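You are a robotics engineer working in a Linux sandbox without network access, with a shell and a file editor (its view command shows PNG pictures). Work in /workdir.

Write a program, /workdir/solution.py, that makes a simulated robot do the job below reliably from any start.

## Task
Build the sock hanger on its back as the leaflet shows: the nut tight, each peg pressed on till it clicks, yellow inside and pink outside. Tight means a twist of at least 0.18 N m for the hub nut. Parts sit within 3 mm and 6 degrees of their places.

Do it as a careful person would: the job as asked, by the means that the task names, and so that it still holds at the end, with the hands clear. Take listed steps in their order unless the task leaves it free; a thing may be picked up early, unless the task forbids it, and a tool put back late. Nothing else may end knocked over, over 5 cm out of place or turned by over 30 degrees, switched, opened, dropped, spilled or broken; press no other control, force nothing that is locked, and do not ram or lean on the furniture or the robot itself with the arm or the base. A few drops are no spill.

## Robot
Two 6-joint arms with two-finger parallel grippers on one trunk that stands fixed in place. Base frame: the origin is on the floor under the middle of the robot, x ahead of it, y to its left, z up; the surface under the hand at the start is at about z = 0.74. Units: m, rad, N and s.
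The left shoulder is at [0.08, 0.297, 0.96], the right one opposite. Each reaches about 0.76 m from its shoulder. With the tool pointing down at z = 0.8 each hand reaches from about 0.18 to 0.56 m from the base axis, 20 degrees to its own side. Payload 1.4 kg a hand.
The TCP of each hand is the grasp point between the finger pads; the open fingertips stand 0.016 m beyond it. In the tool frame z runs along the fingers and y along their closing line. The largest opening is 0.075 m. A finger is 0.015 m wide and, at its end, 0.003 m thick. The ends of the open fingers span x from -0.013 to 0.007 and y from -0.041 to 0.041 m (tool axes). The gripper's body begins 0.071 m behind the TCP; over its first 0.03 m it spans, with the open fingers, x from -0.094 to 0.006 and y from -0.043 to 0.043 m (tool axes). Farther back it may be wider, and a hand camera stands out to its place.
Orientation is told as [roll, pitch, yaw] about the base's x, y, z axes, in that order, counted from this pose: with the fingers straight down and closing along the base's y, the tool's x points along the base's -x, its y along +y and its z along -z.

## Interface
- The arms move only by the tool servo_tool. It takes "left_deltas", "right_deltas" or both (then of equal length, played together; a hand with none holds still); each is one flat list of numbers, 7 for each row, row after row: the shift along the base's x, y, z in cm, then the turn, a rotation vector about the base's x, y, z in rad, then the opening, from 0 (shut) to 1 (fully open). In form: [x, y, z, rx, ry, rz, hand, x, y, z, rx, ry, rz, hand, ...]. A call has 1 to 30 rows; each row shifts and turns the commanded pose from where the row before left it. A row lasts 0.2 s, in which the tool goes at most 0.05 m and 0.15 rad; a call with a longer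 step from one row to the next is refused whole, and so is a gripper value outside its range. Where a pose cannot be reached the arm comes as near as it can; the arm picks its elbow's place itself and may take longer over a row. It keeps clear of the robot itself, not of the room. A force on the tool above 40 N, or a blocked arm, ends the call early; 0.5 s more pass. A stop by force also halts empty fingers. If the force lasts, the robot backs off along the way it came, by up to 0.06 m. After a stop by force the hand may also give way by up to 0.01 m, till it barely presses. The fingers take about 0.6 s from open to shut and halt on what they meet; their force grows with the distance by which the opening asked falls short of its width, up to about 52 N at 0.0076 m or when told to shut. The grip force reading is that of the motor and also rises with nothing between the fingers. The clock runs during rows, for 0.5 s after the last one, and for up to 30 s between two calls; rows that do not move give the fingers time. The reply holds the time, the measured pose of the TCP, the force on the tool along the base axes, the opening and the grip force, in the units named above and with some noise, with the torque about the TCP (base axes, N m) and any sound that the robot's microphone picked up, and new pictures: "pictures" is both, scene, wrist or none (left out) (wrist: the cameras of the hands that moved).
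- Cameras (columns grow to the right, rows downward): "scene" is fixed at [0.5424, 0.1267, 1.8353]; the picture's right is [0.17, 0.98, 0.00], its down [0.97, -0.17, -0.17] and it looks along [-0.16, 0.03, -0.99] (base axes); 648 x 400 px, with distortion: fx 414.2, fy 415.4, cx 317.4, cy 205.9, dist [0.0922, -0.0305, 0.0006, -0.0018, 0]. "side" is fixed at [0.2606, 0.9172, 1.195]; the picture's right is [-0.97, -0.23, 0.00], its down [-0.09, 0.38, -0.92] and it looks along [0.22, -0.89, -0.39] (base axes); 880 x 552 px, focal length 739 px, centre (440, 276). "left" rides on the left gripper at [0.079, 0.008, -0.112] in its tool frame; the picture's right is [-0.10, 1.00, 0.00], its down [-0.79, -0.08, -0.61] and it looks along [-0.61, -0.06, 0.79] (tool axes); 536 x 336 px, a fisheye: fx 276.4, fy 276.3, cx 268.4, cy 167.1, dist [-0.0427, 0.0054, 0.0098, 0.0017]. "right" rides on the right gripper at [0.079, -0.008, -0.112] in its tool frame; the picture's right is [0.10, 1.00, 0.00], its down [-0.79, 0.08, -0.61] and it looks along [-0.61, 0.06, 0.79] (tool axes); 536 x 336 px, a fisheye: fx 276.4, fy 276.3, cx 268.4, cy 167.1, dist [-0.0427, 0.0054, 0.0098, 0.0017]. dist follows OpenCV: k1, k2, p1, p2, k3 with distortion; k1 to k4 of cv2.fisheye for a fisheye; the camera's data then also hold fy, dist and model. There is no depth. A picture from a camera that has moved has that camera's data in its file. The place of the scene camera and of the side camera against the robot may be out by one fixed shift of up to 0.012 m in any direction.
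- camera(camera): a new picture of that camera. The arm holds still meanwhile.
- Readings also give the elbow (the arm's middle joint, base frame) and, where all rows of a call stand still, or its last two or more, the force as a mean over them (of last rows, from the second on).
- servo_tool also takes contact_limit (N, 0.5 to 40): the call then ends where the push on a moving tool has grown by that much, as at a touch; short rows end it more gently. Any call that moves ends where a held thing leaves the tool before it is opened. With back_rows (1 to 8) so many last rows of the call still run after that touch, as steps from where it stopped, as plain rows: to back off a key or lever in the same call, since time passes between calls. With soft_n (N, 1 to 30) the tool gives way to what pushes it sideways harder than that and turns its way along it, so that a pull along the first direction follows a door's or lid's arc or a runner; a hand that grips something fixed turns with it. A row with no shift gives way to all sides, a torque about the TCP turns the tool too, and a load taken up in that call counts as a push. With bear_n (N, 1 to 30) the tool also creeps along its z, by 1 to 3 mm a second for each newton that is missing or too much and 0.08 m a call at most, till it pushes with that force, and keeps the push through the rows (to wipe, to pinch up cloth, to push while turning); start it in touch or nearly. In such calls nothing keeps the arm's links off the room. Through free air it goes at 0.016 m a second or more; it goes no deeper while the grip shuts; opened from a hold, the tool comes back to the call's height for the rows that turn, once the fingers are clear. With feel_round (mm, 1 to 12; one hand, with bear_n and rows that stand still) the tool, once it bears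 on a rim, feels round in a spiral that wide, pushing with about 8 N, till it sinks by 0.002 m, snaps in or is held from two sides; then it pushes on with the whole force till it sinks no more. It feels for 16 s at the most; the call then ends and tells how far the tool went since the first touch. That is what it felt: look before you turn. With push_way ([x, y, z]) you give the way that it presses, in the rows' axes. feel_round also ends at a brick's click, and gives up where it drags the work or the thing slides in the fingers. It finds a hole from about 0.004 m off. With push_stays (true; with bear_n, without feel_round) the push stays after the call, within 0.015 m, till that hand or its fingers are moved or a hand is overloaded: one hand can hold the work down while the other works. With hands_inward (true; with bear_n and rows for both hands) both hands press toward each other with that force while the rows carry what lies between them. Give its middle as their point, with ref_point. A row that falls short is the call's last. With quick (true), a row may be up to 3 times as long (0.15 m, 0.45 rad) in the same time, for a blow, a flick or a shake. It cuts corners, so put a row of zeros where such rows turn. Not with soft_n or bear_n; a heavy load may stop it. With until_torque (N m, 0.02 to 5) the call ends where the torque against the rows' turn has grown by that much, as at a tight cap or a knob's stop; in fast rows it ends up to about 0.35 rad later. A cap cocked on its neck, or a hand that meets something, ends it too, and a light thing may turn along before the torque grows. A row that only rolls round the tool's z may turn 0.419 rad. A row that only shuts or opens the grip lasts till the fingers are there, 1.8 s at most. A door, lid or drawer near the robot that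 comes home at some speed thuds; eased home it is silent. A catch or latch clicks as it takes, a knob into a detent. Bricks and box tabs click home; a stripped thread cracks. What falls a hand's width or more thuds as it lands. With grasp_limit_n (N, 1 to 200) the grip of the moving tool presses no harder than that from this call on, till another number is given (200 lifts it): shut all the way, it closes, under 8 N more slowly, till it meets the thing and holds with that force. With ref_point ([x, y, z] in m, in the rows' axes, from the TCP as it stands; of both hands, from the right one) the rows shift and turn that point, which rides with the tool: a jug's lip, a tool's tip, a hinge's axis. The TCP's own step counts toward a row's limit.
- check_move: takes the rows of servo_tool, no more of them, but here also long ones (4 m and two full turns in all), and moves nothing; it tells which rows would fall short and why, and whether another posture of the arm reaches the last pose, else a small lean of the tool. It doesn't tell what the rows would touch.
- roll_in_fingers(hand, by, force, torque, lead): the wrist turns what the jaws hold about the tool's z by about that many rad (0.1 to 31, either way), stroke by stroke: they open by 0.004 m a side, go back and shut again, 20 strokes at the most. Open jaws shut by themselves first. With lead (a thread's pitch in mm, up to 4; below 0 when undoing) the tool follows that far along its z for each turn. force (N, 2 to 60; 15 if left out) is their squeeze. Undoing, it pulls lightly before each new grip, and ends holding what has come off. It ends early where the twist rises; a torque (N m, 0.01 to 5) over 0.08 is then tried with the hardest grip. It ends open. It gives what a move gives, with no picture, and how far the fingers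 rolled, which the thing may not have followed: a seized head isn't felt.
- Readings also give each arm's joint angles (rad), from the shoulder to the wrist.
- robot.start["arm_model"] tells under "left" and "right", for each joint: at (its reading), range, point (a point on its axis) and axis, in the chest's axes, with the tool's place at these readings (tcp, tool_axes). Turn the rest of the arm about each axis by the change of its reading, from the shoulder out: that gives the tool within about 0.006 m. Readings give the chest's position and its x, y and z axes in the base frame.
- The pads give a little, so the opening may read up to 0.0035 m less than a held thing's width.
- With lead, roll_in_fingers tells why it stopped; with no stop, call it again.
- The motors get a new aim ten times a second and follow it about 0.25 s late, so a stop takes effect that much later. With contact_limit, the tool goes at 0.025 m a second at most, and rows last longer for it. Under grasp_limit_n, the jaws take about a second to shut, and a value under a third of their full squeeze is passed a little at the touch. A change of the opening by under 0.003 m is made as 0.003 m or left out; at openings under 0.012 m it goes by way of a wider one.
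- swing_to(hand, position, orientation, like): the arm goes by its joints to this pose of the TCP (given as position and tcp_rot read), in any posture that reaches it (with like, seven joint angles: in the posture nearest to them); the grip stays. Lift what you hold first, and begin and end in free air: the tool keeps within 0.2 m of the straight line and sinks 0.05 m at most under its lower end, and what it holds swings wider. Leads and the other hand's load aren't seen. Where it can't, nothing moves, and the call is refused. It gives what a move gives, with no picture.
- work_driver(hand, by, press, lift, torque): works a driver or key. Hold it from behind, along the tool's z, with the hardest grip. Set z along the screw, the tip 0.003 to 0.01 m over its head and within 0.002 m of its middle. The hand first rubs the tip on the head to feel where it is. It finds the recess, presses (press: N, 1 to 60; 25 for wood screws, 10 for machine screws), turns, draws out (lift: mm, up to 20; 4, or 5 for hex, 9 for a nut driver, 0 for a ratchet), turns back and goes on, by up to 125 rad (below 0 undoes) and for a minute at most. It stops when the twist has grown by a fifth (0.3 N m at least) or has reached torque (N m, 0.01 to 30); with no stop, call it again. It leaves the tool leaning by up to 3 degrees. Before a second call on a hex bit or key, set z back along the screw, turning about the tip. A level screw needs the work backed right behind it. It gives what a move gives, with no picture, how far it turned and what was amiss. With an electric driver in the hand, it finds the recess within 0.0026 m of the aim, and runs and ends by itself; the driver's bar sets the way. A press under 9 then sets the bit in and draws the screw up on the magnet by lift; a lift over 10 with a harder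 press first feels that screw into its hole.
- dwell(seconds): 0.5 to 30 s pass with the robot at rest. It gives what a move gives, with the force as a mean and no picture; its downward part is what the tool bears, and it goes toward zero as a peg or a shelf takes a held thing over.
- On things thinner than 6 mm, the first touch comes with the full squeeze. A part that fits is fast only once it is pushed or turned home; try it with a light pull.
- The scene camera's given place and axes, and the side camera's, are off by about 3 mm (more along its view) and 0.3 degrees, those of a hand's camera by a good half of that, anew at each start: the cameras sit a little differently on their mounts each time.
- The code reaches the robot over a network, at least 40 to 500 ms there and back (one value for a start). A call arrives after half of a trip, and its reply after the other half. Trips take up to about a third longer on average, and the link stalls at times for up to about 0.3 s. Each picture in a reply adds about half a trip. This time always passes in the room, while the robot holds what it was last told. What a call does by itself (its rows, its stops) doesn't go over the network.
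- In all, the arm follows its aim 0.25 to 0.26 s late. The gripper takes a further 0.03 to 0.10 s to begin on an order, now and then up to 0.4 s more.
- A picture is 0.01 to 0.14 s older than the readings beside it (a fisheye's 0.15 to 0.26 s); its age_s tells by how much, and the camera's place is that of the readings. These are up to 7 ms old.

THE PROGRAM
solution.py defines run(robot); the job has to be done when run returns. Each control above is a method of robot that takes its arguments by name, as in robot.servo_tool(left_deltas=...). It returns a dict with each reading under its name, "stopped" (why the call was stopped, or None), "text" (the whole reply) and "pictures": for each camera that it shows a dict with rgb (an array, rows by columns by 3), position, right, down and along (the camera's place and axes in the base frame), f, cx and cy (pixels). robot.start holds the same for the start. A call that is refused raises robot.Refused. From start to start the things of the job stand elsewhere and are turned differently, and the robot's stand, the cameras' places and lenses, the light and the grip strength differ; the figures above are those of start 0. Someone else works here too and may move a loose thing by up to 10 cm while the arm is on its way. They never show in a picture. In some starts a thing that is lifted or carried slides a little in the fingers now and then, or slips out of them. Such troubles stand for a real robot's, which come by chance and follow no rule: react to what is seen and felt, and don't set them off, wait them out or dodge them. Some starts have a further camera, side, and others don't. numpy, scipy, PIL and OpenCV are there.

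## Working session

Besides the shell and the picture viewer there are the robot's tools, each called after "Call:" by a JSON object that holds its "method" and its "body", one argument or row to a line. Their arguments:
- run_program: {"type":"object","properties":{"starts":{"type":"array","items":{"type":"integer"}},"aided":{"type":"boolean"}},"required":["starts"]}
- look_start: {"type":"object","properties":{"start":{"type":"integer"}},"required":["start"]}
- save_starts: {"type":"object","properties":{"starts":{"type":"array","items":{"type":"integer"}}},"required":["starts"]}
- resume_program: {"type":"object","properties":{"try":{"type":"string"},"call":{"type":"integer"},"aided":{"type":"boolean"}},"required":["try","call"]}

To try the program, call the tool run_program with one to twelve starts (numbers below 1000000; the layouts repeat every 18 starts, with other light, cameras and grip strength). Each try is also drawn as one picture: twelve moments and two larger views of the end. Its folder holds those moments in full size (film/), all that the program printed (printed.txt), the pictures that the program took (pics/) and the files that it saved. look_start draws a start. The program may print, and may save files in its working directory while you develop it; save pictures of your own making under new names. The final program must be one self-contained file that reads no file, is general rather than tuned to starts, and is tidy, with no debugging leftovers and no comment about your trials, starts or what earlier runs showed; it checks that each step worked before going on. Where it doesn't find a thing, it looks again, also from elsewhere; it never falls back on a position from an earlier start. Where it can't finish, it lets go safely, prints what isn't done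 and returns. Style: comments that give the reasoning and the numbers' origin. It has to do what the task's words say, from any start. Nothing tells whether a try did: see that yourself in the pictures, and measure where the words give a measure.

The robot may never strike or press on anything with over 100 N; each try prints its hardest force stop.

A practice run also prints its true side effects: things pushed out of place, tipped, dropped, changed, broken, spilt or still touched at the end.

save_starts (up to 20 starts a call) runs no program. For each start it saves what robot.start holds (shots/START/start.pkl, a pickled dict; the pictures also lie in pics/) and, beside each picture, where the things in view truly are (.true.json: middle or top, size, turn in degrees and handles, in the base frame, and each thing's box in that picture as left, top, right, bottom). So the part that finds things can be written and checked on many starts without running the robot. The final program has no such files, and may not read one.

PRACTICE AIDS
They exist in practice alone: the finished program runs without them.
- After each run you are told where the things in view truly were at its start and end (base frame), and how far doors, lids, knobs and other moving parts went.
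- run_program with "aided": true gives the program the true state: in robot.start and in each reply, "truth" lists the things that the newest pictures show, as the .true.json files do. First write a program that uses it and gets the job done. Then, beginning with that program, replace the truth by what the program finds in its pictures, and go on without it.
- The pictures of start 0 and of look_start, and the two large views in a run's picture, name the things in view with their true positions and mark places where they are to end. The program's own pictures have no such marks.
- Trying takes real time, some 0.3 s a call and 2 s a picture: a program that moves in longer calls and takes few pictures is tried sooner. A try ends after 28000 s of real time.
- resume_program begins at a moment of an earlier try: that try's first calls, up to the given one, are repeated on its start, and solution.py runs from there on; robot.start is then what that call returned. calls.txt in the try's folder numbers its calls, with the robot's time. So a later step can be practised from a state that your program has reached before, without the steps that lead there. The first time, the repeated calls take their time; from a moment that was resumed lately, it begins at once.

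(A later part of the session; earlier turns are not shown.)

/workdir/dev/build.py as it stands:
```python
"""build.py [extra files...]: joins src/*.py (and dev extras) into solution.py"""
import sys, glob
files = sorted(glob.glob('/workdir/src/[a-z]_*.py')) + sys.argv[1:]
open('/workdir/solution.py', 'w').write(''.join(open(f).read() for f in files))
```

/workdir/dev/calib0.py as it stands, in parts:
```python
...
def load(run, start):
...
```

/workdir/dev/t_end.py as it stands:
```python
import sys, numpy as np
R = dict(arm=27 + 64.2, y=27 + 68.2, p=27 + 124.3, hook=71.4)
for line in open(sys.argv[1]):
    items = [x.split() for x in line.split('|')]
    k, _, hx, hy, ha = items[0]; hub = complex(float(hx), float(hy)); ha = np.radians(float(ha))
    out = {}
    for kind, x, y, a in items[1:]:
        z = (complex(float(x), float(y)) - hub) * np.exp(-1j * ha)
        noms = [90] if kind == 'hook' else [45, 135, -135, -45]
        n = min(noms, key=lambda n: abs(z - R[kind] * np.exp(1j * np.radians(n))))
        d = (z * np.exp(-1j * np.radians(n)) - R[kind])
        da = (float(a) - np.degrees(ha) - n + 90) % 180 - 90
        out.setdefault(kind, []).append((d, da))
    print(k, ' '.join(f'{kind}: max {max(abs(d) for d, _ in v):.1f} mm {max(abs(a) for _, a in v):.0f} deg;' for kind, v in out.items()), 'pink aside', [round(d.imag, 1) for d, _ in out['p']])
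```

```bash
cd /workdir/dev; python build.py; cd ..; cp solution.py /tmp/final_041.py; rm -rf /tmp/src_041; cp -r src /tmp/src_041; python -c "import solution" && echo ok; wc solution.py; sed -n 1,40p solution.py; grep -n -i "truth\|trial\|debug\|start [0-9]\|open(\|pickle\|TODO" solution.py; python -m pyflakes solution.py 2>&1 | head
```

```text
ok
  2294  14577 116378 solution.py
"""Builds the sock hanger: hub, four arms, hook, clamp disc, nut, four yellow and four pink pegs.

The arms read their own pose some degrees wrong, so nothing is done blind. Solid models of the
parts are fitted to the edges in the hand cameras' pictures, and one Kalman filter holds the
parts' poses together with each arm's errors. A planner with the arms' kinematics and a height
map of the table picks hand, grip and path. Each step is looked at before the next one begins.

Lengths are in m and angles in rad; only the parts' models are written in mm.
"""
from collections import defaultdict
from itertools import combinations

import cv2
import numpy as np
from scipy.linalg import block_diag
from scipy.optimize import linear_sum_assignment
from scipy.spatial import cKDTree
from scipy.spatial.transform import Rotation

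MM = 1e-3
DEG = np.pi / 180
X, Y, Z = np.eye(3)
DOWN = np.diag([-1., 1., -1.])  # the tool's axes where it reads roll = pitch = yaw = 0


# ---------------------------------------------------------------------------------- geometry
# A pose is a 4 x 4 matrix; most helpers also take stacks of them. A twist is a small motion
# (shift, rotation vector) of a body, told at a given point.

def unit(v):
    return v / (np.linalg.norm(v, axis=-1, keepdims=True) + 1e-12)


def ramp(x, zero, one):
    return np.clip((x - zero) / (one - zero), 0, 1)


def wrap(angle):
    return (angle + np.pi) % (2 * np.pi) - np.pi

521:    """Trial steps for a random search: from none to long, each in only some of the directions."""
540:    TRIALS = scattered(3, 500, 6)
609:        for trials, gap in zip(self.TRIALS, 1.5 + doubt / np.array([5, 7, 12])):
610:            shifts = edges.jacobian[some] @ ((best + trials) @ scale).T
614:            merit = contrast.mean(0) - 0.005 * ((best + trials) ** 2).sum(1)
615:            best = best + trials[merit.argmax()]
1121:        for size, trials in zip((25, 25, 10, 4, 1.5), scattered(5, 800, 3)):  # in mm and degrees
1122:            T = best @ pose(size * trials * [MM, MM, 0]) @ turn(Z, size * trials[:, 2] * DEG)
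python3.13: No module named pyflakes
```

Call:
{"method": "run_program", "body": {
  "starts": [192,193,194,195,196,197,198,199,200,201,202,203]
}}

```text
start 192: the program ran to its end; ended at 2494 s after 1153 calls; force stops 0; side effects: none; picture: runs/041_start192/film.png
truly, at the start (base frame, m): hanger hub middle [0.504, 0.146, 0.766], turned -170.0 degrees; hanger arm middle [0.424, 0.275, 0.759], turned 0.0 degrees; hanger arm middle [0.424, 0.225, 0.759], turned 0.0 degrees; hanger arm middle [0.33, 0.124, 0.759], turned 27.0 degrees; hanger arm middle [0.427, -0.177, 0.759], turned -22.0 degrees; hanger hook middle [0.555, -0.195, 0.755], turned -90.0 degrees; clamp disc middle [0.555, 0.265, 0.753], turned -90.0 degrees; hub nut middle [0.49, 0.469, 0.75], turned 93.0 degrees; yellow hanger peg middle [0.42, 0.335, 0.78], turned -90.0 degrees; yellow hanger peg middle [0.48, 0.395, 0.78], turned -90.0 degrees; yellow hanger peg middle [0.42, -0.235, 0.78], turned -90.0 degrees; yellow hanger peg middle [0.48, -0.295, 0.78], turned -90.0 degrees; pink hanger peg middle [0.48, 0.335, 0.78], turned -90.0 degrees; pink hanger peg middle [0.42, 0.395, 0.78], turned -90.0 degrees; pink hanger peg middle [0.48, -0.235, 0.78], turned -90.0 degrees; pink hanger peg middle [0.42, -0.295, 0.78], turned -90.0 degrees
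truly, at the end (base frame, m): hanger hub middle [0.448, -0.03, 0.767], turned -90.0 degrees; hanger arm middle [0.513, 0.033, 0.759], turned 43.0 degrees; hanger arm middle [0.384, 0.035, 0.759], turned 135.0 degrees; hanger arm middle [0.512, -0.094, 0.759], turned -45.0 degrees; hanger arm middle [0.384, -0.095, 0.759], turned -135.0 degrees; hanger hook middle [0.52, -0.031, 0.755], turned -2.0 degrees; clamp disc middle [0.447, -0.03, 0.769], turned -51.0 degrees; hub nut middle [0.448, -0.03, 0.783], turned -110.0 degrees; yellow hanger peg middle [0.381, -0.097, 0.797], turned 45.0 degrees; yellow hanger peg middle [0.381, 0.038, 0.796], turned -45.0 degrees; yellow hanger peg middle [0.515, -0.097, 0.796], turned -45.0 degrees; yellow hanger peg middle [0.516, 0.036, 0.797], turned 43.0 degrees; pink hanger peg middle [0.557, 0.075, 0.797], turned -136.0 degrees; pink hanger peg middle [0.341, -0.137, 0.797], turned -134.0 degrees; pink hanger peg middle [0.342, 0.077, 0.796], turned -45.0 degrees; pink hanger peg middle [0.554, -0.137, 0.797], turned -45.0 degrees
The sock hanger is built.

start 193: the program ran to its end; ended at 2354 s after 1093 calls; force stops 0; side effects: none; picture: runs/041_start193/film.png
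truly, at the start (base frame, m): hanger hub middle [0.377, -0.159, 0.766], turned -108.0 degrees; hanger arm middle [0.227, 0.133, 0.759], turned -160.0 degrees; hanger arm middle [0.324, 0.075, 0.759], turned 0.0 degrees; hanger arm middle [0.291, -0.34, 0.759], turned -168.0 degrees; hanger arm middle [0.235, -0.124, 0.759], turned 166.0 degrees; hanger hook middle [0.455, -0.345, 0.755], turned -90.0 degrees; clamp disc middle [0.455, 0.115, 0.753], turned -90.0 degrees; hub nut middle [0.48, 0.298, 0.754], turned 81.0 degrees; yellow hanger peg middle [0.32, 0.185, 0.78], turned -90.0 degrees; yellow hanger peg middle [0.38, 0.245, 0.78], turned -90.0 degrees; yellow hanger peg middle [0.32, -0.385, 0.78], turned -90.0 degrees; yellow hanger peg middle [0.38, -0.445, 0.78], turned -90.0 degrees; pink hanger peg middle [0.38, 0.185, 0.78], turned -90.0 degrees; pink hanger peg middle [0.32, 0.245, 0.78], turned -90.0 degrees; pink hanger peg middle [0.38, -0.385, 0.78], turned -90.0 degrees; pink hanger peg middle [0.32, -0.445, 0.78], turned -90.0 degrees
truly, at the end (base frame, m): hanger hub middle [0.349, -0.078, 0.767], turned 12.0 degrees; hanger arm middle [0.272, -0.028, 0.759], turned 147.0 degrees; hanger arm middle [0.399, -0.002, 0.759], turned 56.0 degrees; hanger arm middle [0.299, -0.154, 0.759], turned -124.0 degrees; hanger arm middle [0.426, -0.127, 0.759], turned -33.0 degrees; hanger hook middle [0.333, -0.008, 0.755], turned 103.0 degrees; clamp disc middle [0.349, -0.077, 0.769], turned -91.0 degrees; hub nut middle [0.349, -0.078, 0.783], turned 123.0 degrees; yellow hanger peg middle [0.269, -0.026, 0.797], turned -33.0 degrees; yellow hanger peg middle [0.401, 0.001, 0.797], turned -124.0 degrees; yellow hanger peg middle [0.429, -0.129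, 0.796], turned -33.0 degrees; yellow hanger peg middle [0.297, -0.157, 0.797], turned 57.0 degrees; pink hanger peg middle [0.222, 0.004, 0.796], turned -33.0 degrees; pink hanger peg middle [0.433, 0.048, 0.797], turned -124.0 degrees; pink hanger peg middle [0.476, -0.16, 0.797], turned -33.0 degrees; pink hanger peg middle [0.265, -0.203, 0.797], turned -123.0 degrees
The sock hanger is built.

start 194: the program ran to its end; ended at 1951 s after 932 calls; force stops 0; side effects: none; picture: runs/041_start194/film.png
truly, at the start (base frame, m): hanger hub middle [0.369, -0.054, 0.766], turned -176.0 degrees; hanger arm middle [0.374, 0.175, 0.759], turned 0.0 degrees; hanger arm middle [0.374, 0.125, 0.759], turned 0.0 degrees; hanger arm middle [0.452, -0.2, 0.759], turned 19.0 degrees; hanger arm middle [0.347, -0.279, 0.759], turned -4.0 degrees; hanger hook middle [0.505, -0.295, 0.755], turned -90.0 degrees; clamp disc middle [0.505, 0.165, 0.753], turned -90.0 degrees; hub nut middle [0.515, 0.252, 0.754], turned -170.0 degrees; yellow hanger peg middle [0.37, 0.235, 0.78], turned -90.0 degrees; yellow hanger peg middle [0.43, 0.295, 0.78], turned -90.0 degrees; yellow hanger peg middle [0.37, -0.335, 0.78], turned -90.0 degrees; yellow hanger peg middle [0.43, -0.395, 0.78], turned -90.0 degrees; pink hanger peg middle [0.43, 0.235, 0.78], turned -90.0 degrees; pink hanger peg middle [0.37, 0.295, 0.78], turned -90.0 degrees; pink hanger peg middle [0.43, -0.335, 0.78], turned -90.0 degrees; pink hanger peg middle [0.37, -0.395, 0.78], turned -90.0 degrees
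truly, at the end (base frame, m): hanger hub middle [0.391, -0.044, 0.767], turned 9.0 degrees; hanger arm middle [0.444, 0.03, 0.759], turned 55.0 degrees; hanger arm middle [0.339, -0.118, 0.759], turned -125.0 degrees; hanger arm middle [0.316, 0.009, 0.759], turned 145.0 degrees; hanger arm middle [0.466, -0.096, 0.759], turned -35.0 degrees; hanger hook middle [0.379, 0.027, 0.755], turned 100.0 degrees; clamp disc middle [0.392, -0.044, 0.769], turned 68.0 degrees; hub nut middle [0.391, -0.044, 0.783], turned -20.0 degrees; yellow hanger peg middle [0.313, 0.011, 0.797], turned 145.0 degrees; yellow hanger peg middle [0.446, 0.034, 0.796], turned -125.0 degrees; yellow hanger peg middle [0.337, -0.121, 0.797], turned -125.0 degrees; yellow hanger peg middle [0.469, -0.098, 0.797], turned -35.0 degrees; pink hanger peg middle [0.478, 0.079, 0.797], turned -125.0 degrees; pink hanger peg middle [0.267, 0.043, 0.797], turned 145.0 degrees; pink hanger peg middle [0.514, -0.131, 0.797], turned -37.0 degrees; pink hanger peg middle [0.305, -0.167, 0.797], turned -125.0 degrees
The sock hanger is built.

start 195: the program ran to its end; ended at 1734 s after 978 calls; force stops 0; side effects: none; picture: runs/041_start195/film.png
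truly, at the start (base frame, m): hanger hub middle [0.378, 0.023, 0.766], turned -179.0 degrees; hanger arm middle [0.374, 0.275, 0.759], turned 0.0 degrees; hanger arm middle [0.374, 0.225, 0.759], turned 0.0 degrees; hanger arm middle [0.27, 0.006, 0.758], turned 124.0 degrees; hanger arm middle [0.301, -0.159, 0.759], turned 177.0 degrees; hanger hook middle [0.505, -0.195, 0.755], turned -90.0 degrees; clamp disc middle [0.507, 0.29, 0.753], turned 97.0 degrees; hub nut middle [0.307, 0.423, 0.754], turned -54.0 degrees; yellow hanger peg middle [0.37, 0.335, 0.78], turned -90.0 degrees; yellow hanger peg middle [0.43, 0.395, 0.78], turned -90.0 degrees; yellow hanger peg middle [0.37, -0.235, 0.78], turned -90.0 degrees; yellow hanger peg middle [0.43, -0.295, 0.78], turned -90.0 degrees; pink hanger peg middle [0.43, 0.335, 0.78], turned -90.0 degrees; pink hanger peg middle [0.37, 0.395, 0.78], turned -90.0 degrees; pink hanger peg middle [0.43, -0.235, 0.78], turned -90.0 degrees; pink hanger peg middle [0.37, -0.295, 0.78], turned -90.0 degrees
truly, at the end (base frame, m): hanger hub middle [0.397, -0.016, 0.767], turned 11.0 degrees; hanger arm middle [0.347, -0.092, 0.759], turned -123.0 degrees; hanger arm middle [0.448, 0.059, 0.759], turned 56.0 degrees; hanger arm middle [0.473, -0.067, 0.759], turned -34.0 degrees; hanger arm middle [0.321, 0.034, 0.759], turned 147.0 degrees; hanger hook middle [0.381, 0.054, 0.755], turned 104.0 degrees; clamp disc middle [0.397, -0.016, 0.769], turned 18.0 degrees; hub nut middle [0.397, -0.016, 0.783], turned 158.0 degrees; yellow hanger peg middle [0.318, 0.036, 0.796], turned 147.0 degrees; yellow hanger peg middle [0.45, 0.062, 0.797], turned -124.0 degrees; yellow hanger peg middle [0.345, -0.095, 0.797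], turned -123.0 degrees; yellow hanger peg middle [0.476, -0.069, 0.796], turned -34.0 degrees; pink hanger peg middle [0.481, 0.109, 0.797], turned -123.0 degrees; pink hanger peg middle [0.271, 0.067, 0.796], turned 146.0 degrees; pink hanger peg middle [0.523, -0.1, 0.797], turned -35.0 degrees; pink hanger peg middle [0.314, -0.142, 0.797], turned -124.0 degrees
The sock hanger is built.

start 196: the program ran to its end; ended at 1762 s after 954 calls; force stops 0; side effects: none; picture: runs/041_start196/film.png
truly, at the start (base frame, m): hanger hub middle [0.248, 0.007, 0.766], turned 154.0 degrees; hanger arm middle [0.311, 0.273, 0.759], turned 0.0 degrees; hanger arm middle [0.311, 0.223, 0.759], turned 0.0 degrees; hanger arm middle [0.233, 0.119, 0.759], turned -28.0 degrees; hanger arm middle [0.308, -0.177, 0.759], turned 0.0 degrees; hanger hook middle [0.439, -0.198, 0.755], turned -90.0 degrees; clamp disc middle [0.442, 0.262, 0.753], turned -90.0 degrees; hub nut middle [0.446, 0.399, 0.754], turned -111.0 degrees; yellow hanger peg middle [0.307, 0.333, 0.78], turned -90.0 degrees; yellow hanger peg middle [0.368, 0.392, 0.78], turned -90.0 degrees; yellow hanger peg middle [0.304, -0.237, 0.78], turned -90.0 degrees; yellow hanger peg middle [0.363, -0.298, 0.78], turned -90.0 degrees; pink hanger peg middle [0.367, 0.332, 0.78], turned -90.0 degrees; pink hanger peg middle [0.308, 0.393, 0.78], turned -90.0 degrees; pink hanger peg middle [0.364, -0.238, 0.78], turned -90.0 degrees; pink hanger peg middle [0.303, -0.297, 0.78], turned -90.0 degrees
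truly, at the end (base frame, m): hanger hub middle [0.332, 0.009, 0.767], turned -180.0 degrees; hanger arm middle [0.397, -0.055, 0.759], turned -45.0 degrees; hanger arm middle [0.268, 0.073, 0.759], turned 135.0 degrees; hanger arm middle [0.268, -0.056, 0.759], turned -135.0 degrees; hanger arm middle [0.396, 0.074, 0.759], turned 46.0 degrees; hanger hook middle [0.334, -0.062, 0.755], turned -89.0 degrees; clamp disc middle [0.332, 0.009, 0.769], turned 140.0 degrees; hub nut middle [0.332, 0.009, 0.783], turned -14.0 degrees; yellow hanger peg middle [0.399, 0.077, 0.797], turned 46.0 degrees; yellow hanger peg middle [0.4, -0.058, 0.796], turned 135.0 degrees; yellow hanger peg middle [0.265, 0.076, 0.796], turned 135.0 degrees; yellow hanger peg middle [0.265, -0.058, 0.797], turned -135.0 degrees; pink hanger peg middle [0.439, -0.098, 0.797], turned 135.0 degrees; pink hanger peg middle [0.438, 0.117, 0.797], turned -134.0 degrees; pink hanger peg middle [0.226, 0.116, 0.797], turned 135.0 degrees; pink hanger peg middle [0.225, -0.098, 0.797], turned -135.0 degrees
Trying again, since the white arm slipped out.
The sock hanger is built.

start 197: the program ran to its end; ended at 1595 s after 878 calls; force stops 0; side effects: none; picture: runs/041_start197/film.png
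truly, at the start (base frame, m): hanger hub middle [0.467, -0.106, 0.766], turned 15.0 degrees; hanger arm middle [0.406, 0.172, 0.759], turned 1.0 degrees; hanger arm middle [0.407, 0.122, 0.759], turned 1.0 degrees; hanger arm middle [0.385, -0.186, 0.759], turned -4.0 degrees; hanger arm middle [0.342, -0.288, 0.759], turned -7.0 degrees; hanger hook middle [0.543, -0.296, 0.755], turned -89.0 degrees; clamp disc middle [0.537, 0.163, 0.753], turned -89.0 degrees; hub nut middle [0.512, 0.313, 0.754], turned -127.0 degrees; yellow hanger peg middle [0.401, 0.232, 0.78], turned -89.0 degrees; yellow hanger peg middle [0.46, 0.292, 0.78], turned -89.0 degrees; yellow hanger peg middle [0.409, -0.338, 0.78], turned -89.0 degrees; yellow hanger peg middle [0.47, -0.398, 0.78], turned -89.0 degrees; pink hanger peg middle [0.461, 0.232, 0.78], turned -89.0 degrees; pink hanger peg middle [0.4, 0.292, 0.78], turned -89.0 degrees; pink hanger peg middle [0.469, -0.338, 0.78], turned -89.0 degrees; pink hanger peg middle [0.41, -0.398, 0.78], turned -89.0 degrees
truly, at the end (base frame, m): hanger hub middle [0.425, -0.046, 0.767], turned 11.0 degrees; hanger arm middle [0.374, -0.122, 0.759], turned -124.0 degrees; hanger arm middle [0.476, 0.029, 0.759], turned 55.0 degrees; hanger arm middle [0.349, 0.005, 0.759], turned 146.0 degrees; hanger arm middle [0.501, -0.096, 0.759], turned -33.0 degrees; hanger hook middle [0.41, 0.024, 0.755], turned 102.0 degrees; clamp disc middle [0.425, -0.047, 0.769], turned -108.0 degrees; hub nut middle [0.425, -0.046, 0.783], turned 94.0 degrees; yellow hanger peg middle [0.346, 0.007, 0.797], turned -35.0 degrees; yellow hanger peg middle [0.478, 0.032, 0.797], turned -124.0 degrees; yellow hanger peg middle [0.372, -0.125,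 0.797], turned -124.0 degrees; yellow hanger peg middle [0.504, -0.098, 0.797], turned -34.0 degrees; pink hanger peg middle [0.51, 0.078, 0.797], turned -125.0 degrees; pink hanger peg middle [0.3, 0.039, 0.797], turned 146.0 degrees; pink hanger peg middle [0.551, -0.129, 0.797], turned -34.0 degrees; pink hanger peg middle [0.341, -0.171, 0.797], turned -125.0 degrees
The sock hanger is built.

start 198: the program ran to its end; ended at 1731 s after 931 calls; force stops 0; side effects: none; picture: runs/041_start198/film.png
truly, at the start (base frame, m): hanger hub middle [0.435, 0.118, 0.766], turned -95.0 degrees; hanger arm middle [0.343, 0.228, 0.759], turned 167.0 degrees; hanger arm middle [0.424, 0.275, 0.759], turned 0.0 degrees; hanger arm middle [0.402, -0.036, 0.759], turned 103.0 degrees; hanger arm middle [0.424, -0.125, 0.759], turned 0.0 degrees; hanger hook middle [0.556, -0.16, 0.755], turned 73.0 degrees; clamp disc middle [0.647, 0.386, 0.746], turned -11.0 degrees; hub nut middle [0.544, 0.386, 0.754], turned -84.0 degrees; yellow hanger peg middle [0.42, 0.385, 0.78], turned -90.0 degrees; yellow hanger peg middle [0.48, 0.445, 0.78], turned -90.0 degrees; yellow hanger peg middle [0.42, -0.185, 0.78], turned -90.0 degrees; yellow hanger peg middle [0.48, -0.245, 0.78], turned -90.0 degrees; pink hanger peg middle [0.48, 0.385, 0.78], turned -90.0 degrees; pink hanger peg middle [0.42, 0.445, 0.78], turned -90.0 degrees; pink hanger peg middle [0.48, -0.185, 0.78], turned -90.0 degrees; pink hanger peg middle [0.42, -0.245, 0.78], turned -90.0 degrees
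truly, at the end (base frame, m): hanger hub middle [0.445, 0.038, 0.767], turned 91.0 degrees; hanger arm middle [0.51, -0.026, 0.759], turned -44.0 degrees; hanger arm middle [0.381, -0.027, 0.759], turned -135.0 degrees; hanger arm middle [0.508, 0.103, 0.759], turned 46.0 degrees; hanger arm middle [0.38, 0.102, 0.759], turned 135.0 degrees; hanger hook middle [0.373, 0.036, 0.755], turned -179.0 degrees; clamp disc middle [0.445, 0.038, 0.769], turned 109.0 degrees; hub nut middle [0.445, 0.038, 0.783], turned -70.0 degrees; yellow hanger peg middle [0.378, -0.03, 0.797], turned 46.0 degrees; yellow hanger peg middle [0.513, -0.028, 0.796], turned -44.0 degrees; yellow hanger peg middle [0.511, 0.106, 0.797], turned 46.0 degrees; yellow hanger peg middle [0.377, 0.104, 0.796], turned 135.0 degrees; pink hanger peg middle [0.554, -0.067, 0.797], turned 137.0 degrees; pink hanger peg middle [0.55, 0.146, 0.797], turned 45.0 degrees; pink hanger peg middle [0.338, -0.069, 0.797], turned -135.0 degrees; pink hanger peg middle [0.337, 0.144, 0.797], turned 136.0 degrees
Trying again, since the white arm slipped out.
The sock hanger is built.

start 199: the program ran to its end; ended at 1585 s after 848 calls; force stops 0; side effects: none; picture: runs/041_start199/film.png
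truly, at the start (base frame, m): hanger hub middle [0.356, -0.074, 0.766], turned -155.0 degrees; hanger arm middle [0.424, 0.125, 0.759], turned 0.0 degrees; hanger arm middle [0.424, 0.075, 0.759], turned 0.0 degrees; hanger arm middle [0.374, -0.231, 0.759], turned -13.0 degrees; hanger arm middle [0.379, -0.289, 0.759], turned -176.0 degrees; hanger hook middle [0.543, -0.258, 0.755], turned -40.0 degrees; clamp disc middle [0.555, 0.115, 0.753], turned -90.0 degrees; hub nut middle [0.528, 0.308, 0.754], turned -123.0 degrees; yellow hanger peg middle [0.42, 0.185, 0.78], turned -90.0 degrees; yellow hanger peg middle [0.48, 0.245, 0.78], turned -90.0 degrees; yellow hanger peg middle [0.42, -0.385, 0.78], turned -90.0 degrees; yellow hanger peg middle [0.48, -0.445, 0.78], turned -90.0 degrees; pink hanger peg middle [0.48, 0.185, 0.78], turned -90.0 degrees; pink hanger peg middle [0.42, 0.245, 0.78], turned -90.0 degrees; pink hanger peg middle [0.48, -0.385, 0.78], turned -90.0 degrees; pink hanger peg middle [0.42, -0.445, 0.78], turned -90.0 degrees
truly, at the end (base frame, m): hanger hub middle [0.447, -0.079, 0.767], turned -180.0 degrees; hanger arm middle [0.383, -0.144, 0.759], turned -135.0 degrees; hanger arm middle [0.382, -0.015, 0.759], turned 135.0 degrees; hanger arm middle [0.511, -0.144, 0.759], turned -45.0 degrees; hanger arm middle [0.511, -0.015, 0.759], turned 45.0 degrees; hanger hook middle [0.447, -0.151, 0.755], turned -90.0 degrees; clamp disc middle [0.446, -0.08, 0.769], turned 38.0 degrees; hub nut middle [0.447, -0.079, 0.783], turned 125.0 degrees; yellow hanger peg middle [0.514, -0.146, 0.796], turned 135.0 degrees; yellow hanger peg middle [0.38, -0.147, 0.797], turned 44.0 degrees; yellow hanger peg middle [0.514, -0.012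, 0.797], turned 45.0 degrees; yellow hanger peg middle [0.379, -0.012, 0.796], turned 135.0 degrees; pink hanger peg middle [0.34, 0.028, 0.796], turned -45.0 degrees; pink hanger peg middle [0.341, -0.186, 0.797], turned 45.0 degrees; pink hanger peg middle [0.553, 0.027, 0.797], turned 44.0 degrees; pink hanger peg middle [0.553, -0.186, 0.797], turned -44.0 degrees
The sock hanger is built.

start 200: the program ran to its end; ended at 1737 s after 978 calls; force stops 1, the hardest at 40 N; side effects: none; picture: runs/041_start200/film.png
truly, at the start (base frame, m): hanger hub middle [0.495, -0.012, 0.766], turned 165.0 degrees; hanger arm middle [0.354, 0.235, 0.759], turned 6.0 degrees; hanger arm middle [0.374, 0.175, 0.759], turned 0.0 degrees; hanger arm middle [0.341, -0.163, 0.759], turned -22.0 degrees; hanger arm middle [0.374, -0.225, 0.759], turned 0.0 degrees; hanger hook middle [0.576, -0.265, 0.752], turned -171.0 degrees; clamp disc middle [0.588, 0.273, 0.75], turned 152.0 degrees; hub nut middle [0.533, 0.365, 0.754], turned 95.0 degrees; yellow hanger peg middle [0.37, 0.285, 0.78], turned -90.0 degrees; yellow hanger peg middle [0.43, 0.345, 0.78], turned -90.0 degrees; yellow hanger peg middle [0.37, -0.285, 0.78], turned -90.0 degrees; yellow hanger peg middle [0.43, -0.345, 0.78], turned -90.0 degrees; pink hanger peg middle [0.43, 0.285, 0.78], turned -90.0 degrees; pink hanger peg middle [0.37, 0.345, 0.78], turned -90.0 degrees; pink hanger peg middle [0.43, -0.285, 0.78], turned -90.0 degrees; pink hanger peg middle [0.37, -0.345, 0.78], turned -90.0 degrees
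truly, at the end (base frame, m): hanger hub middle [0.395, 0.019, 0.767], turned -176.0 degrees; hanger arm middle [0.335, -0.049, 0.759], turned -131.0 degrees; hanger arm middle [0.455, 0.088, 0.759], turned 49.0 degrees; hanger arm middle [0.325, 0.079, 0.759], turned 140.0 degrees; hanger arm middle [0.464, -0.04, 0.759], turned -41.0 degrees; hanger hook middle [0.399, -0.052, 0.755], turned -87.0 degrees; clamp disc middle [0.394, 0.02, 0.769], turned 22.0 degrees; hub nut middle [0.395, 0.019, 0.783], turned 117.0 degrees; yellow hanger peg middle [0.322, 0.081, 0.797], turned 140.0 degrees; yellow hanger peg middle [0.457, 0.091, 0.796], turned -131.0 degrees; yellow hanger peg middle [0.332, -0.052, 0.797], turned -130.0 degrees; yellow hanger peg middle [0.466, -0.042, 0.797], turned -40.0 degrees; pink hanger peg middle [0.495, 0.133, 0.797], turned -131.0 degrees; pink hanger peg middle [0.279, 0.117, 0.797], turned 140.0 degrees; pink hanger peg middle [0.509, -0.079, 0.797], turned -41.0 degrees; pink hanger peg middle [0.296, -0.094, 0.797], turned 49.0 degrees
Trying again, since the white arm slipped out.
Trying again, since the left arm was stopped: stopped in row 1 (left hand): the force on the tool passed its limit at 40 N (the readings are from after the stop); the commanded pose is now the measured one.
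The sock hanger is built.

start 201: the program ran to its end; ended at 1538 s after 886 calls; force stops 0; side effects: none; picture: runs/041_start201/film.png
truly, at the start (base frame, m): hanger hub middle [0.256, 0.032, 0.766], turned 57.0 degrees; hanger arm middle [0.324, 0.225, 0.759], turned 0.0 degrees; hanger arm middle [0.324, 0.175, 0.759], turned 0.0 degrees; hanger arm middle [0.286, -0.169, 0.759], turned 26.0 degrees; hanger arm middle [0.324, -0.225, 0.759], turned 0.0 degrees; hanger hook middle [0.438, -0.159, 0.755], turned 17.0 degrees; clamp disc middle [0.455, 0.215, 0.753], turned -90.0 degrees; hub nut middle [0.31, 0.427, 0.747], turned -176.0 degrees; yellow hanger peg middle [0.32, 0.285, 0.78], turned -90.0 degrees; yellow hanger peg middle [0.38, 0.345, 0.78], turned -90.0 degrees; yellow hanger peg middle [0.32, -0.285, 0.78], turned -90.0 degrees; yellow hanger peg middle [0.38, -0.345, 0.78], turned -90.0 degrees; pink hanger peg middle [0.38, 0.285, 0.78], turned -90.0 degrees; pink hanger peg middle [0.32, 0.345, 0.78], turned -90.0 degrees; pink hanger peg middle [0.38, -0.285, 0.78], turned -90.0 degrees; pink hanger peg middle [0.32, -0.345, 0.78], turned -90.0 degrees
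truly, at the end (base frame, m): hanger hub middle [0.347, 0.005, 0.767], turned -78.0 degrees; hanger arm middle [0.397, 0.082, 0.759], turned 57.0 degrees; hanger arm middle [0.297, -0.071, 0.759], turned -123.0 degrees; hanger arm middle [0.424, -0.044, 0.759], turned -33.0 degrees; hanger arm middle [0.271, 0.055, 0.759], turned 147.0 degrees; hanger hook middle [0.417, 0.02, 0.755], turned 12.0 degrees; clamp disc middle [0.348, 0.005, 0.769], turned 79.0 degrees; hub nut middle [0.347, 0.005, 0.783], turned 43.0 degrees; yellow hanger peg middle [0.268, 0.057, 0.797], turned 147.0 degrees; yellow hanger peg middle [0.399, 0.085, 0.797], turned -122.0 degrees; yellow hanger peg middle [0.427, -0.046, 0.797], turned -32.0 degrees; yellow hanger peg middle [0.295, -0.074, 0.797], turned -123.0 degrees; pink hanger peg middle [0.43, 0.132, 0.797], turned -123.0 degrees; pink hanger peg middle [0.221, 0.088, 0.796], turned 147.0 degrees; pink hanger peg middle [0.265, -0.121, 0.797], turned -123.0 degrees; pink hanger peg middle [0.474, -0.076, 0.796], turned -33.0 degrees
The sock hanger is built.

start 202: the program ran to its end; ended at 2014 s after 1065 calls; force stops 0; side effects: none; picture: runs/041_start202/film.png
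truly, at the start (base frame, m): hanger hub middle [0.564, -0.06, 0.766], turned -119.0 degrees; hanger arm middle [0.356, 0.156, 0.746], turned -85.0 degrees; hanger arm middle [0.474, 0.175, 0.759], turned 0.0 degrees; hanger arm middle [0.453, -0.2, 0.759], turned 10.0 degrees; hanger arm middle [0.551, -0.147, 0.759], turned -1.0 degrees; hanger hook middle [0.605, -0.245, 0.755], turned -90.0 degrees; clamp disc middle [0.687, 0.292, 0.75], turned 166.0 degrees; hub nut middle [0.465, 0.417, 0.751], turned 29.0 degrees; yellow hanger peg middle [0.47, 0.285, 0.78], turned -90.0 degrees; yellow hanger peg middle [0.53, 0.345, 0.78], turned -90.0 degrees; yellow hanger peg middle [0.47, -0.285, 0.78], turned -90.0 degrees; yellow hanger peg middle [0.53, -0.345, 0.78], turned -90.0 degrees; pink hanger peg middle [0.53, 0.285, 0.78], turned -90.0 degrees; pink hanger peg middle [0.47, 0.345, 0.78], turned -90.0 degrees; pink hanger peg middle [0.53, -0.285, 0.78], turned -90.0 degrees; pink hanger peg middle [0.47, -0.345, 0.78], turned -90.0 degrees
truly, at the end (base frame, m): hanger hub middle [0.497, 0.104, 0.767], turned 1.0 degrees; hanger arm middle [0.431, 0.167, 0.759], turned 135.0 degrees; hanger arm middle [0.563, 0.041, 0.759], turned -43.0 degrees; hanger arm middle [0.434, 0.038, 0.759], turned -133.0 degrees; hanger arm middle [0.56, 0.169, 0.759], turned 46.0 degrees; hanger hook middle [0.496, 0.175, 0.755], turned 90.0 degrees; clamp disc middle [0.497, 0.103, 0.769], turned -176.0 degrees; hub nut middle [0.497, 0.104, 0.783], turned 33.0 degrees; yellow hanger peg middle [0.431, 0.035, 0.797], turned 47.0 degrees; yellow hanger peg middle [0.429, 0.17, 0.797], turned -44.0 degrees; yellow hanger peg middle [0.566, 0.038, 0.797], turned 137.0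 degrees; yellow hanger peg middle [0.563, 0.171, 0.797], turned -134.0 degrees; pink hanger peg middle [0.389, 0.209, 0.797], turned -45.0 degrees; pink hanger peg middle [0.606, 0.0, 0.797], turned 137.0 degrees; pink hanger peg middle [0.393, -0.006, 0.796], turned 47.0 degrees; pink hanger peg middle [0.602, 0.211, 0.797], turned -134.0 degrees
The sock hanger is built.

start 203: the program ran to its end; ended at 1943 s after 1084 calls; force stops 0; side effects: none; picture: runs/041_start203/film.png
truly, at the start (base frame, m): hanger hub middle [0.531, 0.088, 0.766], turned -89.0 degrees; hanger arm middle [0.389, 0.063, 0.759], turned -85.0 degrees; hanger arm middle [0.474, 0.175, 0.759], turned 0.0 degrees; hanger arm middle [0.549, -0.15, 0.759], turned 10.0 degrees; hanger arm middle [0.382, -0.197, 0.759], turned -86.0 degrees; hanger hook middle [0.605, -0.245, 0.755], turned -90.0 degrees; clamp disc middle [0.6, 0.204, 0.753], turned 5.0 degrees; hub nut middle [0.574, 0.372, 0.754], turned 72.0 degrees; yellow hanger peg middle [0.47, 0.285, 0.78], turned -90.0 degrees; yellow hanger peg middle [0.53, 0.345, 0.78], turned -90.0 degrees; yellow hanger peg middle [0.47, -0.285, 0.78], turned -90.0 degrees; yellow hanger peg middle [0.53, -0.345, 0.78], turned -90.0 degrees; pink hanger peg middle [0.53, 0.285, 0.78], turned -90.0 degrees; pink hanger peg middle [0.47, 0.345, 0.78], turned -90.0 degrees; pink hanger peg middle [0.53, -0.285, 0.78], turned -90.0 degrees; pink hanger peg middle [0.47, -0.345, 0.78], turned -90.0 degrees
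truly, at the end (base frame, m): hanger hub middle [0.496, 0.1, 0.767], turned 90.0 degrees; hanger arm middle [0.56, 0.165, 0.759], turned 45.0 degrees; hanger arm middle [0.431, 0.164, 0.759], turned 135.0 degrees; hanger arm middle [0.561, 0.036, 0.759], turned -44.0 degrees; hanger arm middle [0.431, 0.036, 0.759], turned -135.0 degrees; hanger hook middle [0.424, 0.1, 0.755], turned 180.0 degrees; clamp disc middle [0.496, 0.1, 0.769], turned 91.0 degrees; hub nut middle [0.496, 0.1, 0.783], turned 100.0 degrees; yellow hanger peg middle [0.564, 0.034, 0.797], turned 136.0 degrees; yellow hanger peg middle [0.429, 0.033, 0.797], turned 45.0 degrees; yellow hanger peg middle [0.563, 0.167, 0.797], turned 45.0 degrees; yellow hanger peg middle [0.429, 0.167, 0.797], turned -45.0 degrees; pink hanger peg middle [0.389, 0.206, 0.797], turned 135.0 degrees; pink hanger peg middle [0.603, 0.207, 0.797], turned -135.0 degrees; pink hanger peg middle [0.389, -0.006, 0.797], turned -135.0 degrees; pink hanger peg middle [0.604, -0.005, 0.797], turned 136.0 degrees
Trying again, since the white arm slipped out.
The sock hanger is built.
```

```bash
cd /workdir/dev; head -c 400 end037.txt; echo; ls ../runs/041_start200; cat > end041.txt <<'EOF'
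192 hub 448 -30 -90|arm 513 33 43|arm 384 35 135|arm 512 -94 -45|arm 384 -95 -135|hook 520 -31 -2|y 381 -97 45|y 381 38 -45|y 515 -97 -45|y 516 36 43|p 557 75 -136|p 341 -137 -134|p 342 77 -45|p 554 -137 -45
193 hub 349 -78 12|arm 272 -28 147|arm 399 -2 56|arm 299 -154 -124|arm 426 -127 -33|hook 333 -8 103|y 269 -26 -33|y 401 1 -124|y 429 -129 -33|y 297 -157 57|p 222 4 -33|p 433 48 -124|p 476 -160 -33|p 265 -203 -123
194 hub 391 -44 9|arm 444 30 55|arm 339 -118 -125|arm 316 9 145|arm 466 -96 -35|hook 379 27 100|y 313 11 145|y 446 34 -125|y 337 -121 -125|y 469 -98 -35|p 478 79 -125|p 267 43 145|p 514 -131 -37|p 305 -167 -125
195 hub 397 -16 11|arm 347 -92 -123|arm 448 59 56|arm 473 -67 -34|arm 321 34 147|hook 381 54 104|y 318 36 147|y 450 62 -124|y 345 -95 -123|y 476 -69 -34|p 481 109 -123|p 271 67 146|p 523 -100 -35|p 314 -142 -124
196 hub 332 9 -180|arm 397 -55 -45|arm 268 73 135|arm 268 -56 -135|arm 396 74 46|hook 334 -62 -89|y 399 77 46|y 400 -58 135|y 265 76 135|y 265 -58 -135|p 439 -98 135|p 438 117 -134|p 226 116 135|p 225 -98 -135
197 hub 425 -46 11|arm 374 -122 -124|arm 476 29 55|arm 349 5 146|arm 501 -96 -33|hook 410 24 102|y 346 7 -35|y 478 32 -124|y 372 -125 -124|y 504 -98 -34|p 510 78 -125|p 300 39 146|p 551 -129 -34|p 341 -171 -125
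198 hub 445 38 91|arm 510 -26 -44|arm 381 -27 -135|arm 508 103 46|arm 380 102 135|hook 373 36 -179|y 378 -30 46|y 513 -28 -44|y 511 106 46|y 377 104 135|p 554 -67 137|p 550 146 45|p 338 -69 -135|p 337 144 136
199 hub 447 -79 -180|arm 383 -144 -135|arm 382 -15 135|arm 511 -144 -45|arm 511 -15 45|hook 447 -151 -90|y 514 -146 135|y 380 -147 44|y 514 -12 45|y 379 -12 135|p 340 28 -45|p 341 -186 45|p 553 27 44|p 553 -186 -44
200 hub 395 19 -176|arm 335 -49 -131|arm 455 88 49|arm 325 79 140|arm 464 -40 -41|hook 399 -52 -87|y 322 81 140|y 457 91 -131|y 332 -52 -130|y 466 -42 -40|p 495 133 -131|p 279 117 140|p 509 -79 -41|p 296 -94 49
201 hub 347 5 -78|arm 397 82 57|arm 297 -71 -123|arm 424 -44 -33|arm 271 55 147|hook 417 20 12|y 268 57 147|y 399 85 -122|y 427 -46 -32|y 295 -74 -123|p 430 132 -123|p 221 88 147|p 265 -121 -123|p 474 -76 -33
202 hub 497 104 1|arm 431 167 135|arm 563 41 -43|arm 434 38 -133|arm 560 169 46|hook 496 175 90|y 431 35 47|y 429 170 -44|y 566 38 137|y 563 171 -134|p 389 209 -45|p 606 0 137|p 393 -6 47|p 602 211 -134
203 hub 496 100 90|arm 560 165 45|arm 431 164 135|arm 561 36 -44|arm 431 36 -135|hook 424 100 180|y 564 34 136|y 429 33 45|y 563 167 45|y 429 167 -45|p 389 206 135|p 603 207 -135|p 389 -6 -135|p 604 -5 136
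EOF
python t_end.py end041.txt; grep -n -i "passed its limit\|left the\|slip" ../runs/041_start200/calls.txt | cut -c1-300
```

```text
168 hub 397 3 0 | arm 463 66 43 | arm 332 -61 -136 | arm 333 68 134 | arm 461 -61 -44 | hook 396 74 92 | y 330 71 134 | y 465 69 -136 | y 329 -64 -136 | y 464 -64 -45 | p 506 107 -135 | p 291 111 134 | p 504 -104 -45 | p 289 -103 -135
169 hub 448 -137 179 | arm 513 -73 45 | arm 383 -201 -135 | arm 512 -202 -45 | arm 384 -72 134 | hook 448 -209 -90 | y 514 -205 134 | y 381 -204 44 | y 515 -71 45 | 
calls.txt
film
film.png
pics
printed.txt
solution.py
192 arm: max 1.6 mm 2 deg; hook: max 1.2 mm 2 deg; y: max 1.5 mm 2 deg; p: max 2.8 mm 1 deg; pink aside [np.float64(-2.8), np.float64(0.0), np.float64(-0.7), np.float64(-0.7)]
193 arm: max 0.8 mm 1 deg; hook: max 1.2 mm 1 deg; y: max 0.9 mm 1 deg; p: max 2.5 mm 1 deg; pink aside [np.float64(0.4), np.float64(-1.8), np.float64(0.4), np.float64(-2.4)]
194 arm: max 2.0 mm 1 deg; hook: max 1.0 mm 1 deg; y: max 2.2 mm 1 deg; p: max 3.0 mm 1 deg; pink aside [np.float64(1.9), np.float64(2.5), np.float64(1.9), np.float64(2.7)]
195 arm: max 1.1 mm 1 deg; hook: max 2.4 mm 3 deg; y: max 1.2 mm 1 deg; p: max 1.7 mm 1 deg; pink aside [np.float64(0.3), np.float64(1.6), np.float64(0.8), np.float64(1.6)]
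196 arm: max 0.7 mm 1 deg; hook: max 2.0 mm 1 deg; y: max 0.8 mm 1 deg; p: max 1.4 mm 1 deg; pink aside [np.float64(0.0), np.float64(1.4), np.float64(-0.7), np.float64(0.0)]
197 arm: max 1.1 mm 1 deg; hook: max 1.4 mm 1 deg; y: max 1.2 mm 1 deg; p: max 1.7 mm 1 deg; pink aside [np.float64(-1.1), np.float64(-0.6), np.float64(1.6), np.float64(0.3)]
198 arm: max 0.9 mm 1 deg; hook: max 1.0 mm 0 deg; y: max 1.0 mm 1 deg; p: max 2.6 mm 1 deg; pink aside [np.float64(0.2), np.float64(-0.5), np.float64(-2.6), np.float64(-1.2)]
199 arm: max 0.7 mm 0 deg; hook: max 0.6 mm 0 deg; y: max 0.8 mm 1 deg; p: max 1.4 mm 1 deg; pink aside [np.float64(-0.0), np.float64(0.7), np.float64(-0.0), np.float64(-0.7)]
200 arm: max 1.2 mm 1 deg; hook: max 1.0 mm 1 deg; y: max 1.7 mm 1 deg; p: max 2.2 mm 1 deg; pink aside [np.float64(-0.7), np.float64(2.1), np.float64(0.8), np.float64(-0.6)]
201 arm: max 0.8 mm 0 deg; hook: max 0.2 mm 0 deg; y: max 0.9 mm 1 deg; p: max 1.4 mm 0 deg; pink aside [np.float64(-0.4), np.float64(-1.0), np.float64(-0.1), np.float64(1.2)]
202 arm: max 0.7 mm 1 deg; hook: max 0.5 mm 1 deg; y: max 1.5 mm 1 deg; p: max 1.8 mm 1 deg; pink aside [np.float64(-0.5), np.float64(0.9), np.float64(1.6), np.float64(-1.2)]
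203 arm: max 0.7 mm 1 deg; hook: max 0.6 mm 0 deg; y: max 1.5 mm 1 deg; p: max 2.2 mm 1 deg; pink aside [np.float64(0.7), np.float64(0.0), np.float64(-0.7), np.float64(2.1)]
```

View /workdir/runs/041_start200/film.png

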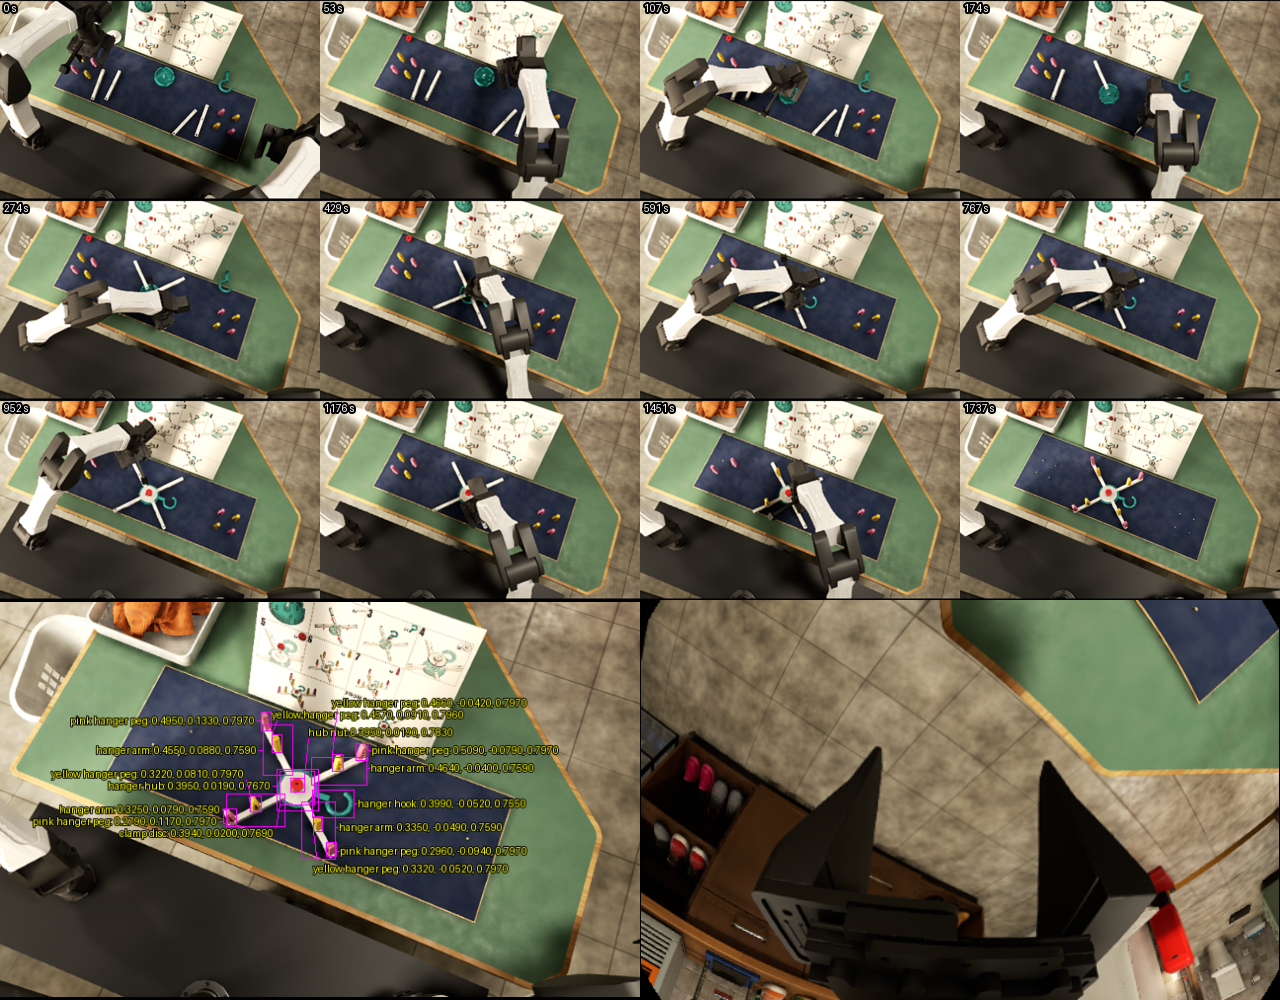

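```bash
cd /workdir/runs/041_start200; head -5 calls.txt | cut -c1-250; grep -n -i "stop\|force" calls.txt | cut -c1-250 | head -20; ls pics | wc -l; ls pics | head -8
```

```text
1 3.2 s servo_tool
2 5.6 s servo_tool
3 5.7 s camera
4 8.6 s servo_tool
5 9.4 s servo_tool
398
000_left.json
000_left.png
000_right.json
000_right.png
000_scene.json
000_scene.png
000_side.json
000_side.png
```

```bash
cd /workdir/runs/041_start200; cat pics/010_*.json | head -c 900; echo; python - <<'EOF'
import json, glob, numpy as np
for f in sorted(glob.glob('pics/*.json')):
    d = json.load(open(f))
    if 'position' in d and ('left' in f or 'right' in f):
        p = np.array(d['position'])
        if p[2] > 0.985: print(f[5:-5], p.round(3), end=' | ')
EOF
```

```text
000_left [0.282 0.225 1.076] | 000_right [ 0.2   -0.443  1.074] | 006_left [0.196 0.286 1.026] | 009_left [0.356 0.304 1.016] | 012_left [0.386 0.199 1.011] | 015_left [0.165 0.1   1.026] | 019_right [ 0.2   -0.275  1.028] | 022_right [ 0.36  -0.309  1.007] | 025_right [ 0.372 -0.22   0.988] | 027_right [ 0.179 -0.115  1.028] | 032_left [0.235 0.415 0.988] | 1038_right [2.220e-01 1.000e-03 1.007e+00] | 1040_right [ 0.396 -0.174  1.   ] | 147_right [0.228 0.    1.008] | 771_left [0.232 0.024 1.026] | 913_left [0.257 0.138 1.001] | 946_right [ 0.294 -0.128  1.   ] | cat: 'pics/010_*.json': No such file or directory
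```

```bash
cd /workdir/runs/041_start200; python - <<'EOF'
import json, glob, numpy as np, cv2
fs = sorted((int(f[5:].split('_')[0]), f) for f in glob.glob('pics/*.png') if 'left' in f or 'right' in f)
print(len(fs), [n for n, f in fs if 735 < n < 790], [n for n, f in fs if 890 < n < 950])
def sheet(sel, out):
    ims = []
    for n, f in sel:
        im = cv2.resize(cv2.imread(f), (402, 252)); cv2.putText(im, f[5:-4], (5, 18), 0, 0.6, (0, 255, 255), 2); ims.append(im)
    ims += [ims[0] * 0] * (-len(ims) % 4)
    cv2.imwrite(out, np.vstack([np.hstack(ims[i:i + 4]) for i in range(0, len(ims), 4)]))
a = [x for x in fs if x[0] <= 771][-6:]; b = [x for x in fs if x[0] <= 913][-6:]
sheet(a + b, '/workdir/v/m1.png')
EOF
tail -2 calls.txt; cat pics/771_left.json | head -c 700
```

```text
196 [744, 746, 748, 751, 754, 756, 759, 763, 771, 773, 779, 785, 788] [891, 899, 903, 907, 913, 916, 923, 935, 938, 941, 946, 949]
977 1730.9 s servo_tool
978 1736.9 s servo_tool
{"position": [0.2321, 0.0243, 1.0263], "right": [0.1059, 0.9938, -0.0338], "down": [0.5938, -0.036, 0.8038], "along": [0.7976, -0.1052, -0.594], "f": 276.4, "cx": 268.4, "cy": 167.1, "fy": 276.3, "dist": [-0.0427, 0.0054, 0.0098, 0.0017], "model": "fisheye", "age_s": 0.183}
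```

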